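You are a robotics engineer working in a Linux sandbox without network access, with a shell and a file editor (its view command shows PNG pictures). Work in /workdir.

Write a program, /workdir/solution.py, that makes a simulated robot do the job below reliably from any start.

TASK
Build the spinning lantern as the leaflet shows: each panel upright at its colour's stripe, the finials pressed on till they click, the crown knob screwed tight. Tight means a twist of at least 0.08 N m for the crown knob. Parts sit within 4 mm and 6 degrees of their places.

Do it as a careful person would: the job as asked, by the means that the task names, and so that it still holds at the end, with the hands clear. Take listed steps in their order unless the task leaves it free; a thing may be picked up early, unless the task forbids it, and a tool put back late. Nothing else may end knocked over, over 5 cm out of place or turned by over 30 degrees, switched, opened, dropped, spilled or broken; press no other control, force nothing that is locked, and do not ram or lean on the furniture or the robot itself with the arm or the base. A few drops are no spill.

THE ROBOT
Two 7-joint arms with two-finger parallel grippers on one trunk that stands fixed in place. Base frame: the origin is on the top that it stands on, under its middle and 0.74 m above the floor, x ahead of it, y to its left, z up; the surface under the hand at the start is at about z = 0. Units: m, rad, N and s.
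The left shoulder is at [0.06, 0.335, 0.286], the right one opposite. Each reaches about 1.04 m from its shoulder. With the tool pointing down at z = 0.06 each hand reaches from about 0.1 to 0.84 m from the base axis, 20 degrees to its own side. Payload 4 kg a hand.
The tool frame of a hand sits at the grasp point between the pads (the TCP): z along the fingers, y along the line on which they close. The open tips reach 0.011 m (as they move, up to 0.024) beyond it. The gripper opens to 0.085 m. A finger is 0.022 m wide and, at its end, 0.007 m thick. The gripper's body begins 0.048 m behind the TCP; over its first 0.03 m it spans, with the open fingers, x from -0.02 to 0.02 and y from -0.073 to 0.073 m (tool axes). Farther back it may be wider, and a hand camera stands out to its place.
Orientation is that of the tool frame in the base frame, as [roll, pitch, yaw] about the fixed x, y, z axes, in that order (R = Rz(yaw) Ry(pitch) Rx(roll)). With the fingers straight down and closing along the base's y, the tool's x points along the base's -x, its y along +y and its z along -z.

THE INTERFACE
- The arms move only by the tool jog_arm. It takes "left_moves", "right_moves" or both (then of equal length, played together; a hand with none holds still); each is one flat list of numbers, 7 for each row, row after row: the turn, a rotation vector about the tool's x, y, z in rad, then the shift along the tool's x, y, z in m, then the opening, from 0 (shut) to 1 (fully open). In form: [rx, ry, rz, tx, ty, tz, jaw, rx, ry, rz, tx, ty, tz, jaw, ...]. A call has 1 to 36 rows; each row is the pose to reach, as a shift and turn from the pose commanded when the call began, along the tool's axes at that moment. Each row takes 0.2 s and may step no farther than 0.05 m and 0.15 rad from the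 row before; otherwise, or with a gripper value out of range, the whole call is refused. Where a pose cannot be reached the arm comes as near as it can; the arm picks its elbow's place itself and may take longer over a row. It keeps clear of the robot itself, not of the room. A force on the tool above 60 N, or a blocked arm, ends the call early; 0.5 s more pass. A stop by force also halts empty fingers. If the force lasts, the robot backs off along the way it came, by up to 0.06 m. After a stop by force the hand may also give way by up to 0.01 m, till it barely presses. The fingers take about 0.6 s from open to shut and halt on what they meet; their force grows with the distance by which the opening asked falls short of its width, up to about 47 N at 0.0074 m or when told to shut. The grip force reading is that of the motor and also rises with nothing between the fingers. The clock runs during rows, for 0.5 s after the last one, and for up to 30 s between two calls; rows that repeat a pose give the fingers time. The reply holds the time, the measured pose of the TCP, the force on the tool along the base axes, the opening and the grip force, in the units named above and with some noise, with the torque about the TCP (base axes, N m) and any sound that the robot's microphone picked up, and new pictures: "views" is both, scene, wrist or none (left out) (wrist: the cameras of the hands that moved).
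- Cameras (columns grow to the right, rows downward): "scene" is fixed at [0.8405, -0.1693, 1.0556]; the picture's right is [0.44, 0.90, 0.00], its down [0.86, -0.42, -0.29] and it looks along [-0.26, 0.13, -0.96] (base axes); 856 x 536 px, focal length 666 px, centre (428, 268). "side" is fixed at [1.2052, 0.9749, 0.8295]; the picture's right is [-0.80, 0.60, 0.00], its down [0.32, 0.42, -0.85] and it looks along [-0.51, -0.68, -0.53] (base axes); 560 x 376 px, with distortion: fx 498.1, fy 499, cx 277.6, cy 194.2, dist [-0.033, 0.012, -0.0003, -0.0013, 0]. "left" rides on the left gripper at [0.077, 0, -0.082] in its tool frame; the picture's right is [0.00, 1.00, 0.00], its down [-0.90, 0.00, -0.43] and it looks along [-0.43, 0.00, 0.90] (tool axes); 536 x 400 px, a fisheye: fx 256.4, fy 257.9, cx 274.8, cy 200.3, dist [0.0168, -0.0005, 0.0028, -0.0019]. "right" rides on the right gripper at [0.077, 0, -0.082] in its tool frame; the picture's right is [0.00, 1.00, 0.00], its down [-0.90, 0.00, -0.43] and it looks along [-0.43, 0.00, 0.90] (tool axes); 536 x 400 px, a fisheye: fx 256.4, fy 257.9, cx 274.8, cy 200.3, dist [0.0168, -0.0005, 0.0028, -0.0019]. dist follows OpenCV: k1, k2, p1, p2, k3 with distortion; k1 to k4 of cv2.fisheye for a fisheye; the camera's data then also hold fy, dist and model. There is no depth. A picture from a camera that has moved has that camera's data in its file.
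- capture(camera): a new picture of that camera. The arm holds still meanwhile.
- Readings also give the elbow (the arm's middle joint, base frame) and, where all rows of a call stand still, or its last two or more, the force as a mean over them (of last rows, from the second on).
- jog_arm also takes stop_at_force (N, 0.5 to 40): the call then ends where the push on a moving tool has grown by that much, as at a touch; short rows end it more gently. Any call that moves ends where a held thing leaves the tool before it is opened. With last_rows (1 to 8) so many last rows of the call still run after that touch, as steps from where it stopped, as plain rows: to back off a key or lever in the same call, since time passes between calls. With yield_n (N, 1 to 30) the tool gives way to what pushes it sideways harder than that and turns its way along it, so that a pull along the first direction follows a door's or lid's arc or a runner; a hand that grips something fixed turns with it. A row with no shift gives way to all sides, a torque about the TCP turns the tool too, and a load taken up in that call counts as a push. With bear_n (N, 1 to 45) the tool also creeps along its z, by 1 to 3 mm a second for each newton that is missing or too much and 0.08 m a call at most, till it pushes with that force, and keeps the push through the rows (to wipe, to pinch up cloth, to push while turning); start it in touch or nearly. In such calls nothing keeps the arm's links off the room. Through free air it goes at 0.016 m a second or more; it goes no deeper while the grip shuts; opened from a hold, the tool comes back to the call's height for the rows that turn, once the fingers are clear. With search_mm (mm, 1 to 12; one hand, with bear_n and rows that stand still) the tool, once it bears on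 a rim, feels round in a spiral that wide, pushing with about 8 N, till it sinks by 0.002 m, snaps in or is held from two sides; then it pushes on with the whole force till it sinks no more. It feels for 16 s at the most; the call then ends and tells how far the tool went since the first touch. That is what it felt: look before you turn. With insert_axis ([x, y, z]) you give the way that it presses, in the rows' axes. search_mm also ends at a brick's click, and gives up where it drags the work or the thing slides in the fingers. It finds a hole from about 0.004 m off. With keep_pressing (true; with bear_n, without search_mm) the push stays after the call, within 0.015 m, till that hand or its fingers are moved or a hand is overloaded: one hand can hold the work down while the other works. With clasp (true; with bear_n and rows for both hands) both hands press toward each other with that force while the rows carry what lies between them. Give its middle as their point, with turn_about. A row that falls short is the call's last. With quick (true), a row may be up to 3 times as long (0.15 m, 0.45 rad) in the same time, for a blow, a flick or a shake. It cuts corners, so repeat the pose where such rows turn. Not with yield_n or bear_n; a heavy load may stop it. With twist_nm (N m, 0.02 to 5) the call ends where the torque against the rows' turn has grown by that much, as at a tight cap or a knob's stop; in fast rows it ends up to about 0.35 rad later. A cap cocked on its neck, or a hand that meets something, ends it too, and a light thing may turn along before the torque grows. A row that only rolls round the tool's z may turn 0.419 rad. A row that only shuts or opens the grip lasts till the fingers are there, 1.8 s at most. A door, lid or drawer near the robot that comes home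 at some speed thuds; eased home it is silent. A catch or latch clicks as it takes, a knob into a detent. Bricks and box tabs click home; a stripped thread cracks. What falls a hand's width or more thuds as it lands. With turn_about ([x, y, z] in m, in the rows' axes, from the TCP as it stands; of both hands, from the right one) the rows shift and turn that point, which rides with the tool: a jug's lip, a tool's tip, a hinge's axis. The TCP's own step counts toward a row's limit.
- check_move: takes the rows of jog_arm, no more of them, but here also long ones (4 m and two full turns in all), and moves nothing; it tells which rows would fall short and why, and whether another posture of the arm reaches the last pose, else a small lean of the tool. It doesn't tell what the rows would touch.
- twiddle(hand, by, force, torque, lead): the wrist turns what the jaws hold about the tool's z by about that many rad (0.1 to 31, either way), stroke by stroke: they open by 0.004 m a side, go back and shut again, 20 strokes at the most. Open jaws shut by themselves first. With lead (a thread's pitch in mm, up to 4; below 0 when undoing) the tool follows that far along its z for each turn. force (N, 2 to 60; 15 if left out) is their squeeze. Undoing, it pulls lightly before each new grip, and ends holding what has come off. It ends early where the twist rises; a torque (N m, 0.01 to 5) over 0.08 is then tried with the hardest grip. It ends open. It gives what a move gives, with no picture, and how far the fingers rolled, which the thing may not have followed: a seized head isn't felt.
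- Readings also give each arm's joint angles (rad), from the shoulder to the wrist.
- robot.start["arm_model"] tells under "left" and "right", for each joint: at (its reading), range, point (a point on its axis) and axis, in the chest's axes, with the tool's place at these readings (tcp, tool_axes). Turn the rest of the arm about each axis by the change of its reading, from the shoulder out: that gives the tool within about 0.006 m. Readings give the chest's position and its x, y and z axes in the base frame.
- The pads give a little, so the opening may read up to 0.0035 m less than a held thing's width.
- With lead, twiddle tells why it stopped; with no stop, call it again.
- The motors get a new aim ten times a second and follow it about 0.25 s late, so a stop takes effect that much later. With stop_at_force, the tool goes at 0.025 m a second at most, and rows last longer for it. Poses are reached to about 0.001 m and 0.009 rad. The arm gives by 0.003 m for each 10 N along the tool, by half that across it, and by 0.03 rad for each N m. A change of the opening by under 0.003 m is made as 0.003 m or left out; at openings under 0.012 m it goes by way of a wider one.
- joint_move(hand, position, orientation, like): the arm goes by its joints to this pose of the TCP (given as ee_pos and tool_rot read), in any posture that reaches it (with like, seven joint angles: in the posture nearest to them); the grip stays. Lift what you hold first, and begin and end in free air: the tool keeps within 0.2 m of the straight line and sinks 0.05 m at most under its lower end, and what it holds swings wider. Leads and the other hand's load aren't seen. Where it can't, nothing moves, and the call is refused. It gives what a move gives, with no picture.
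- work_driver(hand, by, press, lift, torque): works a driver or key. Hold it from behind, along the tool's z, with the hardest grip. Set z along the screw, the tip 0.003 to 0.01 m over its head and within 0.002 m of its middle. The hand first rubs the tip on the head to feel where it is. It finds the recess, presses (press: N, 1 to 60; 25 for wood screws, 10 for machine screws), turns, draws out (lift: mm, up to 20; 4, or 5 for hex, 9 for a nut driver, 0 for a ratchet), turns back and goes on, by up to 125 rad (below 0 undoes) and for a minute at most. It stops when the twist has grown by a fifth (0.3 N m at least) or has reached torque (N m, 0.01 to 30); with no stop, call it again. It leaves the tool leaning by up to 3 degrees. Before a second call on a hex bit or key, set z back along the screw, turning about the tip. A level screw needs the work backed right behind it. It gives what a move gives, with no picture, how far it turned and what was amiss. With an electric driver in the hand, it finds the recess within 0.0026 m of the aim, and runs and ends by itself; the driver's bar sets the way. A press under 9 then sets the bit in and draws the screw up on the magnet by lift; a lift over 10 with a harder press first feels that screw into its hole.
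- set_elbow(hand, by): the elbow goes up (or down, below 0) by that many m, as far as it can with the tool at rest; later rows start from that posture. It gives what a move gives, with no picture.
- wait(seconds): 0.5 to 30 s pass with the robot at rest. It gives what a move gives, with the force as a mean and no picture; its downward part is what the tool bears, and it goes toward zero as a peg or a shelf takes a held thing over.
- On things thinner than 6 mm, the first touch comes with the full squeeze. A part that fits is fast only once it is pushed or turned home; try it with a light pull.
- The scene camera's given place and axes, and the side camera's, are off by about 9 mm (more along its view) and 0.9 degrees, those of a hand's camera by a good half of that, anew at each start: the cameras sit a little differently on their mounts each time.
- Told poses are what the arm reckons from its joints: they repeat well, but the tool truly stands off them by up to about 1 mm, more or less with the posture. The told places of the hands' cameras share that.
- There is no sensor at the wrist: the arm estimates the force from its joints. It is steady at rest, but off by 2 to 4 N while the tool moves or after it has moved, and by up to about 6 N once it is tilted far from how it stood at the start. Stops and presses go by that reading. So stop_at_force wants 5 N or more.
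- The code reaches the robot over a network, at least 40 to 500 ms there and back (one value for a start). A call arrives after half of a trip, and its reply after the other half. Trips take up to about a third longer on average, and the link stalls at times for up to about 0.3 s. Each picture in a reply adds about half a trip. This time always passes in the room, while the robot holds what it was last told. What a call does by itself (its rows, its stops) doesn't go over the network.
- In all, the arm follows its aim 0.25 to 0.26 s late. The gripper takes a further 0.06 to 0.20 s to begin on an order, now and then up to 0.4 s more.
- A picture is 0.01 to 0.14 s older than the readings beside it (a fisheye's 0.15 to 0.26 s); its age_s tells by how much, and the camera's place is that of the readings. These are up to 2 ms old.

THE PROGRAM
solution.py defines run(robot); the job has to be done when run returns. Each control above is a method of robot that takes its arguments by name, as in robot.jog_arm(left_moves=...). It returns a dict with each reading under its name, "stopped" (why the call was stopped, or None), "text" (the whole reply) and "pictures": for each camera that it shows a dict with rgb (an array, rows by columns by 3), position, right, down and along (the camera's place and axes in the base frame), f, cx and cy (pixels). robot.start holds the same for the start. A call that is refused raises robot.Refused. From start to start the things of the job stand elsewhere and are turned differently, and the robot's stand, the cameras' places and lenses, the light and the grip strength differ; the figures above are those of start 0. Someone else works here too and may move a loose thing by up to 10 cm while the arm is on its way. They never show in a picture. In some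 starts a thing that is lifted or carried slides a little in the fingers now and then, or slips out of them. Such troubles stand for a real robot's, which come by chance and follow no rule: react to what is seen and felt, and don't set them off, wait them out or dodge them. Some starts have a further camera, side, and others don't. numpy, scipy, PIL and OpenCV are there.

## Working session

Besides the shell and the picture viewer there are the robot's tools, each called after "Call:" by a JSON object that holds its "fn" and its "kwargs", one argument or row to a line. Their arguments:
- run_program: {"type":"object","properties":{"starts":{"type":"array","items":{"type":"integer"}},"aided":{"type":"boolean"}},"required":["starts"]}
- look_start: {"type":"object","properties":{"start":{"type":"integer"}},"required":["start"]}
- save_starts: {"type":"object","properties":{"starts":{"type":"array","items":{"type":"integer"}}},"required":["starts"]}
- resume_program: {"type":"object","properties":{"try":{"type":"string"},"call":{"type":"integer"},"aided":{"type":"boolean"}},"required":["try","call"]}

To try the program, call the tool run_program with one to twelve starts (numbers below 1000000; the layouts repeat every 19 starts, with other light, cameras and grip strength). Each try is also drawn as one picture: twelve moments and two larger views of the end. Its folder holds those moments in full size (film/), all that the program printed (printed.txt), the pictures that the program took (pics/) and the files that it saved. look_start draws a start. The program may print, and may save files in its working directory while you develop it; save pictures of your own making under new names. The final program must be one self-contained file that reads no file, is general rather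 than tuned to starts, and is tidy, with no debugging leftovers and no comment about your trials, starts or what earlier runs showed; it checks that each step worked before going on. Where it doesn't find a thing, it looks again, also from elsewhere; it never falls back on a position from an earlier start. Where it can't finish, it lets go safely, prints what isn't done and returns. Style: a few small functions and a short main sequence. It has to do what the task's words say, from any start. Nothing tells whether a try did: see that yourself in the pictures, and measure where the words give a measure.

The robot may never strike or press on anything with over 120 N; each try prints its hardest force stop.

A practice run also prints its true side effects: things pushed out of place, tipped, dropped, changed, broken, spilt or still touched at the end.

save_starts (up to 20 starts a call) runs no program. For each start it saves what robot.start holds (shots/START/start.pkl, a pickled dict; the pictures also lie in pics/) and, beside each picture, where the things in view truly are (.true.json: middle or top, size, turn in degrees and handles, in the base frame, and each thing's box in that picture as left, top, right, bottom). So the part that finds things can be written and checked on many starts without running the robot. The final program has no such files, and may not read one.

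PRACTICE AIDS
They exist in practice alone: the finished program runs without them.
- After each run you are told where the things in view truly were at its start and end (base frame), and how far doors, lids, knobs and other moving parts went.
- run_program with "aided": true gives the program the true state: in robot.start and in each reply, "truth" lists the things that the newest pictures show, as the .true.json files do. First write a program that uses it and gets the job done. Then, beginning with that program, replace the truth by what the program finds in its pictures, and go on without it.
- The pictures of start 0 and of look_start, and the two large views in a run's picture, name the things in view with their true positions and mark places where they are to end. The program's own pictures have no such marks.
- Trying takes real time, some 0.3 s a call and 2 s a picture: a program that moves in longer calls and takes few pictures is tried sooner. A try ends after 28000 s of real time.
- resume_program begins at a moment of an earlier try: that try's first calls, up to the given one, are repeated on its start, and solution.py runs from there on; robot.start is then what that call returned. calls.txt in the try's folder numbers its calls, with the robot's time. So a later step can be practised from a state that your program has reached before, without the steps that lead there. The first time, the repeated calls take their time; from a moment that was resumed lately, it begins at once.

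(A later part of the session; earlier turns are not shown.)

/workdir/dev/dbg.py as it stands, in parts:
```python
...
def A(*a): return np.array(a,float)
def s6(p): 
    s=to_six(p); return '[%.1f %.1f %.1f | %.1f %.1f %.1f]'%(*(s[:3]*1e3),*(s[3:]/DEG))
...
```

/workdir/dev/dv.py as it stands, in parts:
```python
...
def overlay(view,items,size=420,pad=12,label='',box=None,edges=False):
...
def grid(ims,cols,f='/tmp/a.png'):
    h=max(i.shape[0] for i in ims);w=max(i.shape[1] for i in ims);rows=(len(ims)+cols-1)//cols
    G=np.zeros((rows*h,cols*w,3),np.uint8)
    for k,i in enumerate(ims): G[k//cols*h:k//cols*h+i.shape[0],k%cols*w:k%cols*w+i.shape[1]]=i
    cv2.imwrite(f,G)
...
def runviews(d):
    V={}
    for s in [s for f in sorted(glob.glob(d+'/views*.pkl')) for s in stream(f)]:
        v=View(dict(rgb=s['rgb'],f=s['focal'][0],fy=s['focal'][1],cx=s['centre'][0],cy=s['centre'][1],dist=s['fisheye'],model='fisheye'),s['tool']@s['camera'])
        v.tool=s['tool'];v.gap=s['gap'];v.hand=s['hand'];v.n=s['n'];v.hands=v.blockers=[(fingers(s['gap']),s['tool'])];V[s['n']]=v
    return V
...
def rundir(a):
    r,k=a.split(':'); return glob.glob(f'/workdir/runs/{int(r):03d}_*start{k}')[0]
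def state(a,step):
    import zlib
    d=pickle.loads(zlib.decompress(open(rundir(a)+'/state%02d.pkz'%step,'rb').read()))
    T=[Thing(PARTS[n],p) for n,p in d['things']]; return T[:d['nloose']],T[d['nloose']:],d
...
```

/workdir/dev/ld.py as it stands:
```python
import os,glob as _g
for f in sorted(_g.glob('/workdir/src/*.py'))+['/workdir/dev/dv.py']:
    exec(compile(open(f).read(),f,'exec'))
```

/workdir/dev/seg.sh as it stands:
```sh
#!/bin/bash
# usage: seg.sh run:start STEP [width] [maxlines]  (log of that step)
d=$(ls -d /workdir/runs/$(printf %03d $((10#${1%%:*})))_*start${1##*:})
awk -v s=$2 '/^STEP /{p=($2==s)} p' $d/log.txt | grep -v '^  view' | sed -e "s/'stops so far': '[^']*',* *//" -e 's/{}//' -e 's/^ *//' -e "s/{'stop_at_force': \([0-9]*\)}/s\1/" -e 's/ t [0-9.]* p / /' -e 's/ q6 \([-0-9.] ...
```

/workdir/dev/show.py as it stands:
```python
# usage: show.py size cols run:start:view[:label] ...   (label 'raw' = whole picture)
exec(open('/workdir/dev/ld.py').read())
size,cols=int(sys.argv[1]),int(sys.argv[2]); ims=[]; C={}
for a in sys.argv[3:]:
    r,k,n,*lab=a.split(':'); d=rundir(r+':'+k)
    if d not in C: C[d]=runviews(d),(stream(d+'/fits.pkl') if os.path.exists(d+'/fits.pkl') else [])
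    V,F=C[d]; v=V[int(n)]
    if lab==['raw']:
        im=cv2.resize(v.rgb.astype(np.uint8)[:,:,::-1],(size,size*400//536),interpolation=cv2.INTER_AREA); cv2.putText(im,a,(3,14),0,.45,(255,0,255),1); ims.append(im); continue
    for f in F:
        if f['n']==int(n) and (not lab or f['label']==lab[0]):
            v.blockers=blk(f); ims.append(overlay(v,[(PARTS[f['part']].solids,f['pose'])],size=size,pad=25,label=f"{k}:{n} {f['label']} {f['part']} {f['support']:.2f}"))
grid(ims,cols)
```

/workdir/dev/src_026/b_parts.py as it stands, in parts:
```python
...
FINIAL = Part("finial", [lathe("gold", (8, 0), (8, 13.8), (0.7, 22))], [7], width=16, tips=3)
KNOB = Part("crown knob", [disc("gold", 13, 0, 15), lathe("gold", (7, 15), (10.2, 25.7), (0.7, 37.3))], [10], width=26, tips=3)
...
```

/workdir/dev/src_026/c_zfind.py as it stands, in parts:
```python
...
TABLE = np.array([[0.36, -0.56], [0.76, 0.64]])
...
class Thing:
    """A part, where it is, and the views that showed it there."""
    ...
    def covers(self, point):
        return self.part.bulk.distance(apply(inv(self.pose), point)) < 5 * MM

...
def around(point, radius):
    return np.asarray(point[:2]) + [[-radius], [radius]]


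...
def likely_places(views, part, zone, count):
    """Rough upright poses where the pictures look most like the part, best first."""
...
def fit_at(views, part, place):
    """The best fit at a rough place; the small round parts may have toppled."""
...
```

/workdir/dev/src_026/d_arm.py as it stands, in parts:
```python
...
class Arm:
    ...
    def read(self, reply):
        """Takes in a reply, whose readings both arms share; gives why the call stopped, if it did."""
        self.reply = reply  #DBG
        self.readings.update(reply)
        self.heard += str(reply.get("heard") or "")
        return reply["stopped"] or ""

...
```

```bash
cd /workdir; dev/seg.sh 26:72 3 130 200 | grep -E 'PICK|fit (load|host|sight)|height|offsets' | awk '!(/fit (load|host)/ && s[$2]++%2)' | cut -c1-135 | head -40; python3 dev/show.py 300 4 26:72:31:load 26:72:32:load 26:72:31:host 26:72:32:host 26:72:33:load 26:72:34:load 26:72:51:load 26:72:52:load
```

```text
PICK drum right cost 0.02 grip [0.0 0.0 27.7 | 178.5 23.5 -0.0] open 68 own 0.0 hold [0.0 0.0 27.7 | 178.5 23.5 -0.0] at [593.6 -1
fit sight drum v30 sup 0.90/269 d [-0.9 -0.6 -0.5 | -0.3 0.6 -1.9] at [592.7 -135.8 7.7 | -0.7 0.5 0.7]
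fit load drum v31 sup 0.68/395 d [-2.4 -0.8 -1.6 | -0.4 0.9 0.0] at [538.0 -1.0 163.3 | -0.3 0.9 15.4]
fit host spindle v31 sup 0.63/118 d [-0.2 0.1 0.0 | -0.1 -0.1 0.0] at [568.7 20.0 8.5 | 0.2 -0.2 165.7]
offsets [[0.4, -0.4, 0.0]]
height 54.8 lateral [1.0487 0.3352]
fit load drum v33 sup 0.75/382 d [-0.0 -0.1 -0.0 | -0.1 -0.0 0.0] at [569.6 20.3 125.8 | -0.2 -0.0 15.4]
! caught; now height 54.8
fit load drum v35 sup 0.67/395 d [-0.0 0.1 0.0 | 0.1 0.1 0.0] at [538.9 2.0 162.9 | -0.1 0.0 15.5]
fit host spindle v35 sup 0.61/119 d [-0.2 0.2 0.0 | -0.1 -0.0 0.0] at [569.1 19.5 8.5 | 0.1 -0.1 165.6]
offsets [[0.2, -0.4, 0.0]]
height 54.7 lateral [1.0645 1.0984]
fit load drum v37 sup 0.75/383 d [0.0 -0.0 -0.0 | -0.1 -0.1 0.0] at [570.3 20.9 125.8 | 0.2 -0.5 16.1]
! caught; now height 54.9
fit load drum v39 sup 0.67/397 d [-0.1 0.1 -0.0 | 0.1 0.1 0.0] at [538.0 1.9 162.5 | 0.0 0.1 15.9]
fit host spindle v39 sup 0.61/117 d [-0.1 0.2 0.0 | 0.1 -0.1 0.0] at [568.7 19.6 8.5 | 0.2 0.1 165.6]
offsets [[0.4, -0.0, 0.0]]
height 54.7 lateral [3.0854 0.0365]
fit load drum v41 sup 0.77/382 d [0.1 -0.0 0.0 | -0.1 -0.1 0.0] at [571.9 20.0 125.7 | 0.3 -0.4 15.5]
! caught; now height 54.9
fit load drum v43 sup 0.67/395 d [-0.1 0.1 0.0 | 0.1 0.1 0.0] at [538.8 1.9 162.5 | 0.2 0.1 15.6]
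fit host spindle v43 sup 0.59/117 d [-0.2 0.2 0.0 | -0.1 -0.1 0.0] at [569.0 19.8 8.6 | 0.2 -0.1 165.6]
offsets [[0.4, -0.4, 0.0]]
height 54.7 lateral [-0.3089  0.4154]
fit load drum v45 sup 0.76/383 d [0.1 -0.1 0.0 | -0.1 -0.1 0.0] at [569.0 20.5 125.8 | -0.0 -0.8 15.6]
! caught; now height 54.9
fit load drum v47 sup 0.68/395 d [-0.1 0.1 -0.0 | 0.1 0.1 0.0] at [538.6 1.8 162.5 | 0.2 0.1 15.6]
fit host spindle v47 sup 0.62/117 d [-0.1 0.1 -0.0 | -0.1 -0.2 0.0] at [568.8 19.8 8.5 | 0.3 -0.2 165.6]
offsets [[0.5, -0.5, -0.0]]
height 54.8 lateral [1.4802 0.2265]
fit load drum v49 sup 0.77/382 d [0.2 -0.1 -0.0 | -0.1 -0.2 0.0] at [570.5 20.2 125.8 | 0.1 -0.4 15.6]
! caught; now height 54.9
fit load drum v51 sup 0.68/396 d [-0.2 0.1 0.0 | 0.1 0.2 0.0] at [537.6 1.8 162.6 | -0.0 0.3 15.6]
fit host spindle v51 sup 0.61/118 d [-0.2 0.1 0.0 | -0.1 0.0 0.0] at [568.7 19.7 8.6 | -0.1 -0.1 165.6]
offsets [[0.0, -0.2, 0.0]]
height -1.3 lateral [0.4619 0.4541]
```

View /tmp/a.png

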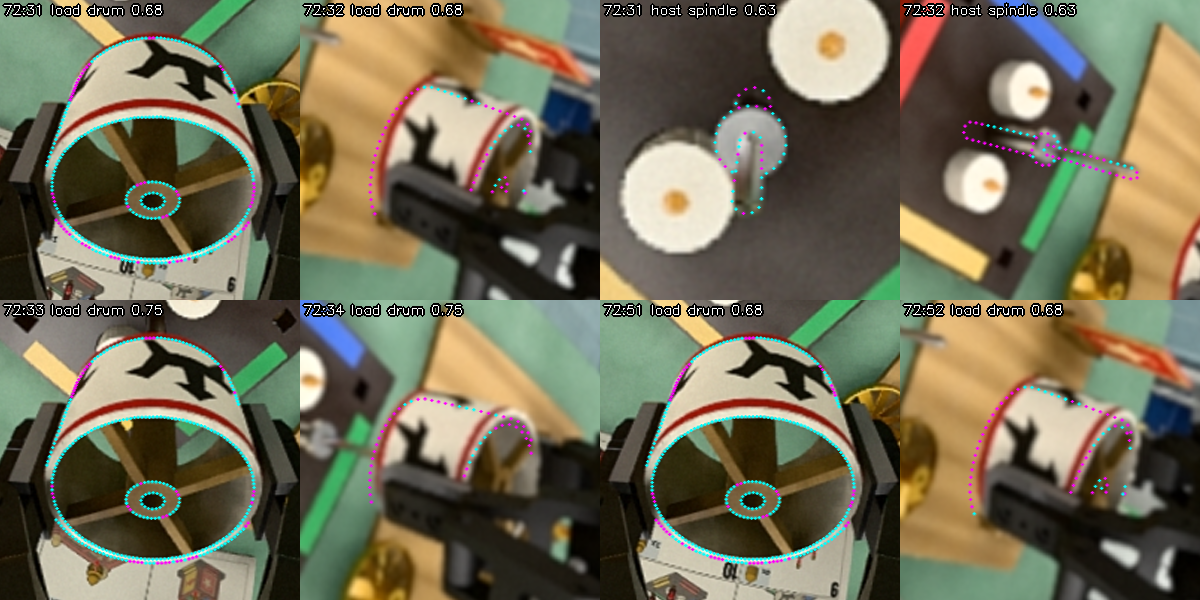

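```bash
cd /workdir; grep -E '^found finial' runs/026_start69/log.txt; for s in 14 15 16 17; do dev/seg.sh 26:69 $s 200 400 | grep -E 'STEP|PICK|SLIP|found|tumbled|stood|sight|held thing|!|TROUBLE' | sed -e 's/hold \[[^]]*\]//' | cut -c1-200; done; dev/seg.sh 26:69 16 130 14
```

```text
found finial [664.9 375.1 7.2 | 0.0 -0.0 7.2] 0.91
found finial [666.5 327.2 7.0 | 0.1 0.0 4.6] 0.9
found finial [651.0 411.2 15.4 | -7.4 89.8 7.4] 0.9
found finial [638.2 248.7 14.3 | -46.8 80.9 46.8] 0.6
STEP 14 finial call 322 cpu 72 wall 1310
PICK finial left cost 0.25 grip [0.0 -0.0 27.5 | -166.3 68.9 0.0] open 28 own 0.0  at [666.5 327.2 8.0 | 0.1 0.0 4.6] goal [608.2 19.9 142.6 | 0.0 0.0 13.6]
fit sight finial v90 sup 0.99/37 d [-0.2 -0.1 0.0 | -0.0 -0.1 -0.5] at [666.3 327.1 8.0 | 0.0 -0.1 4.1]
STEP 15 finial call 340 cpu 74 wall 1391
PICK finial left cost 0.19 grip [0.0 -0.0 27.5 | -142.8 109.6 0.0] open 28 own 0.0  at [664.9 375.1 8.0 | 0.0 -0.0 7.2] goal [611.6 129.7 142.5 | 0.0 -0.0 58.4]
fit sight finial v93 sup 0.96/37 d [-0.5 -0.3 0.0 | 0.0 -0.2 2.3] at [664.4 374.8 8.0 | 0.1 -0.2 9.5]
STEP 16 finial call 359 cpu 76 wall 1493
PICK finial left cost 2.24 grip [17.5 0.0 8.0 | -0.0 -90.0 -0.0] open 28 own 2.2  at [651.0 411.2 16.0 | -122.4 -10.1 -122.3] goal [520.0 410.0 16.0 | -69.3 -69.3 
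fit sight finial v96 sup 0.84/42 d [-0.0 -3.4 -0.6 | 3.4 0.0 -0.0] at [649.8 414.4 16.0 | -120.5 -13.6 -120.5]
l #366 play10  [0.575  0.4171 0.0751] gap 0.0095 0.1 F [ 2.4 -0.5  0.2] q 0.9 -0.5 -0.37 stopped in row 9 (left hand): the held thing left the tool; the commanded pose is now the measured one {'stoppe
SLIP finial [575.0 417.1 75.1 | 156.2 88.7 0.3]
tumbled? finial [643.2 339.1 207.5 | 72.5 -77.7 71.4] 0.83 0.40/52
tumbled? finial [641.0 316.1 198.8 | 66.6 32.8 -66.9] 0.78 0.46/45
tumbled? finial [593.0 261.6 155.8 | -64.1 -94.3 62.6] 0.74 0.50/67
tumbled? finial [644.4 187.0 209.3 | -67.8 88.9 -63.6] 0.78 0.53/47
tumbled? finial [662.4 192.3 198.7 | -0.6 77.0 2.3] 0.85 0.53/59
tumbled? finial [653.6 184.5 184.5 | -32.4 164.5 8.5] 0.76 0.50/46
tumbled? finial [572.0 127.5 115.1 | -7.5 -115.8 -101.8] 0.82 0.34/6
tumbled? finial [619.5 64.4 176.4 | 68.7 -118.0 0.7] 0.80 0.59/27
tumbled? finial [602.1 78.8 151.8 | -124.6 -1.5 39.9] 0.81 0.54/18
PICK finial left cost 2.50 grip [19.7 0.0 20.0 | -0.0 -120.0 -0.0] open 28 own 0.0  at [638.2 248.7 16.0 | -90.6 -52.5 -90.6] goal [640.0 289.6 10.5 | 14.1 -14.1
fit sight finial v108 sup 0.55/42 d [-0.0 -4.5 0.3 | 0.8 0.0 0.0] at [634.5 251.2 16.0 | -90.1 -53.0 -90.1]
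stood at 0.5
PICK finial left cost 0.16 grip [0.0 -0.0 27.5 | -180.0 0.0 0.0] open 28 own 0.0  at [640.0 290.0 8.0 | 0.0 0.0 0.0] goal [498.7 23.3 142.4 | -0.0 0.0 -31.3]
fit sight finial v109 sup 0.99/37 d [0.4 1.2 0.0 | 0.0 -0.0 -1.7] at [640.4 291.2 8.0 | 0.0 -0.0 -1.7]
STEP 17 finial call 425 cpu 148 wall 1798
tumbled? finial [662.7 190.4 221.0 | -63.4 -74.7 59.4] 0.81 0.54/55
tumbled? finial [653.4 193.0 196.6 | -85.8 49.7 -101.3] 0.86 0.58/57
tumbled? finial [664.3 192.4 193.3 | 141.9 11.5 -56.5] 0.78 0.54/47
tumbled? finial [597.4 53.2 168.1 | -53.3 8.1 -74.8] 0.81 0.54/27
tumbled? finial [608.1 42.2 189.3 | 126.7 64.9 53.2] 0.87 0.55/30
tumbled? finial [568.1 143.1 108.2 | -7.8 25.4 -37.6] 0.82 0.00/0
TROUBLE no finial was found
STEP 16 finial call 359 cpu 76 wall 1493
PICK finial left cost 2.24 grip [17.5 0.0 8.0 | -0.0 -90.0 -0.0] open 28 own 2.2 hold [17.5 0.0 8.0 | -0.0 -90.0 -0.0] at [651.0 4
l #360 play14  [0.6586 0.4117 0.0779] gap 0.0281 0.0 F [ 1.1 -0.3  0.5] q 1.1 0.2 -0.25  
fit sight finial v96 sup 0.84/42 d [-0.0 -3.4 -0.6 | 3.4 0.0 -0.0] at [649.8 414.4 16.0 | -120.5 -13.6 -120.5]
fit both finial v96 sup 0.47/104 d [-0.0 -3.4 -0.6 | 3.3 0.0 -0.0] at [649.9 414.4 16.0 | -120.6 -13.4 -120.6]
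l #362 play2  [0.6573 0.4164 0.0691] gap 0.0281 0.1 F [ 1.6  0.1 -0.4] q 1.1 0.1 -0.26  
l #363 play9 s8 [0.6574 0.4156 0.0329] gap 0.0281 0.0 F [1.8 0.1 0.6] q 1.0 0.1 -0.25  
l #364 play1  [0.6575 0.4156 0.0338] gap 0.0156 20.0 F [2.  0.5 0.5] q 1.0 0.1 -0.25  
l #365 play6  [0.658  0.4155 0.0689] gap 0.0156 19.6 F [ 0.9 -1.5 -0.1] q 1.1 0.1 -0.27  
l #366 play10  [0.575  0.4171 0.0751] gap 0.0095 0.1 F [ 2.4 -0.5  0.2] q 0.9 -0.5 -0.37 stopped in row 9 (left hand): the held th
SLIP finial [575.0 417.1 75.1 | 156.2 88.7 0.3]
l #367 play1  [0.5752 0.4169 0.0752] gap 0.0285 0.1 F [ 2.  -0.4  0.4] q 0.9 -0.5 -0.37  
l #368 play11  [0.5149 0.3673 0.2101] gap 0.0285 0.0 F [ 1.8 -1.3  0. ] q 1.1 0.2 -0.16  
l #370 play6  [0.5153 0.4668 0.2091] gap 0.0285 0.0 F [ 2.  -1.   0.8] q 1.1 0.5 -0.18  
```

```bash
cd /workdir; python3 dev/show.py 400 3 26:69:97:raw 26:69:98:raw 26:69:99:raw 26:69:101:raw 26:69:102:raw 26:69:103:raw; ls runs/026_start69/film; python3 - <<'E'
import cv2,glob,numpy as np
a=cv2.imread('/tmp/a.png'); f=sorted(glob.glob('/workdir/runs/026_start69/film/*'))[-1]; b=cv2.imread(f); print(b.shape)
b=cv2.resize(b,(800,800*b.shape[0]//b.shape[1])); c=np.zeros((b.shape[0],a.shape[1],3),np.uint8); c[:,:800]=b
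cv2.imwrite('/tmp/a.png',np.vstack([a,c]))
E
```

```text
00_0s.png
01_31s.png
02_56s.png
03_93s.png
04_166s.png
05_239s.png
06_298s.png
07_420s.png
08_582s.png
09_758s.png
10_859s.png
11_991s.png
(400, 640, 3)
```

View /tmp/a.png

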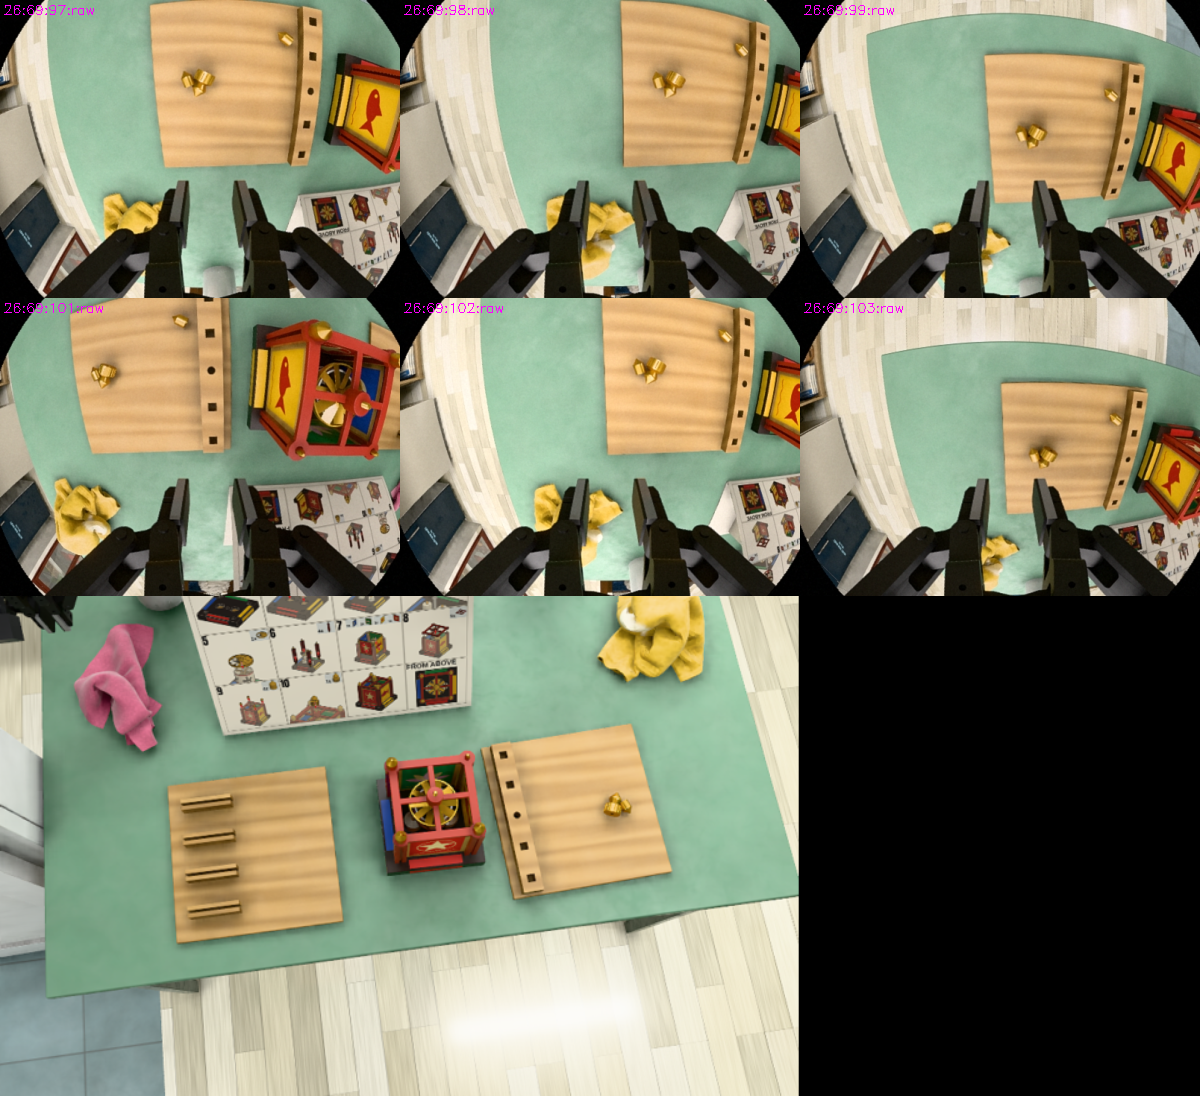

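```bash
cd /workdir; cat > /tmp/f1.py <<'E'
exec(open('/workdir/dev/ld.py').read())
V=runviews(rundir('26:69')); loose,built,d=state('26:69',17)
for t in loose: print(t.part.name,s6(t.pose),t.middle)
views=[V[n] for n in (97,98,99)]; zone=around(A(.575,.417),.17).clip(*TABLE); known=loose+built
for part in (FINIAL,KNOB):
  for p in likely_places(views,part,zone,5):
    f=fit_at(views,part,p); print(part.name,p[:2,3],any(t.covers(Thing(part,p).middle) for t in known),'%.2f/%d'%(f.support,f.count),s6(f.pose),any(t.covers(Thing(part,f.pose).middle) for t in known))
grid([overlay(v,[(loose[0].part.solids,loose[0].pose)],size=390,pad=20) for v in views],3)
E
python3 /tmp/f1.py
```

```text
crown knob [584.6 374.1 21.0 | -110.67 29.26 110.61] [0.57  0.382 0.021]
finial [0.639 0.259] False 0.64/63 [633.4 251.1 18.1 | -47.03 80.81 47.03] False
finial [0.573 0.397] True 0.63/72 [563.5 392.5 15.5 | -16.11 88.95 16.11] True
finial [0.569 0.363] False 0.48/59 [570.7 365.1 4.7 | -0.07 -0.04 2.64] True
finial [0.569 0.385] True 0.58/72 [576.4 388.3 19.7 | 109.43 30.93 -109.43] True
finial [0.557 0.379] True 0.57/72 [567.8 375.1 21.2 | -112.01 27.27 112.02] True
crown knob [0.571 0.375] True 0.79/127 [581.9 369.0 22.3 | -112.88 25.85 113.03] True
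crown knob [0.639 0.257] False 0.41/103 [634.9 235.2 17.2 | -64.53 72.19 64.54] False
crown knob [0.575 0.393] True 0.43/117 [573.7 391.0 11.9 | -0.37 0.06 2.06] True
crown knob [0.553 0.379] True 0.48/128 [559.6 387.5 18.1 | 46.70 80.96 -46.68] True
crown knob [0.567 0.357] False 0.23/126 [575.9 356.3 23.1 | -113.26 25.40 113.29] False
```

View /tmp/a.png

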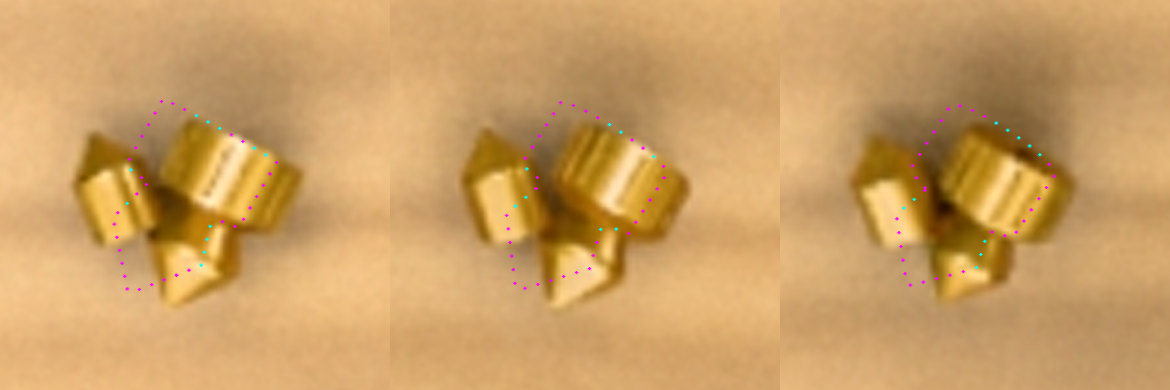

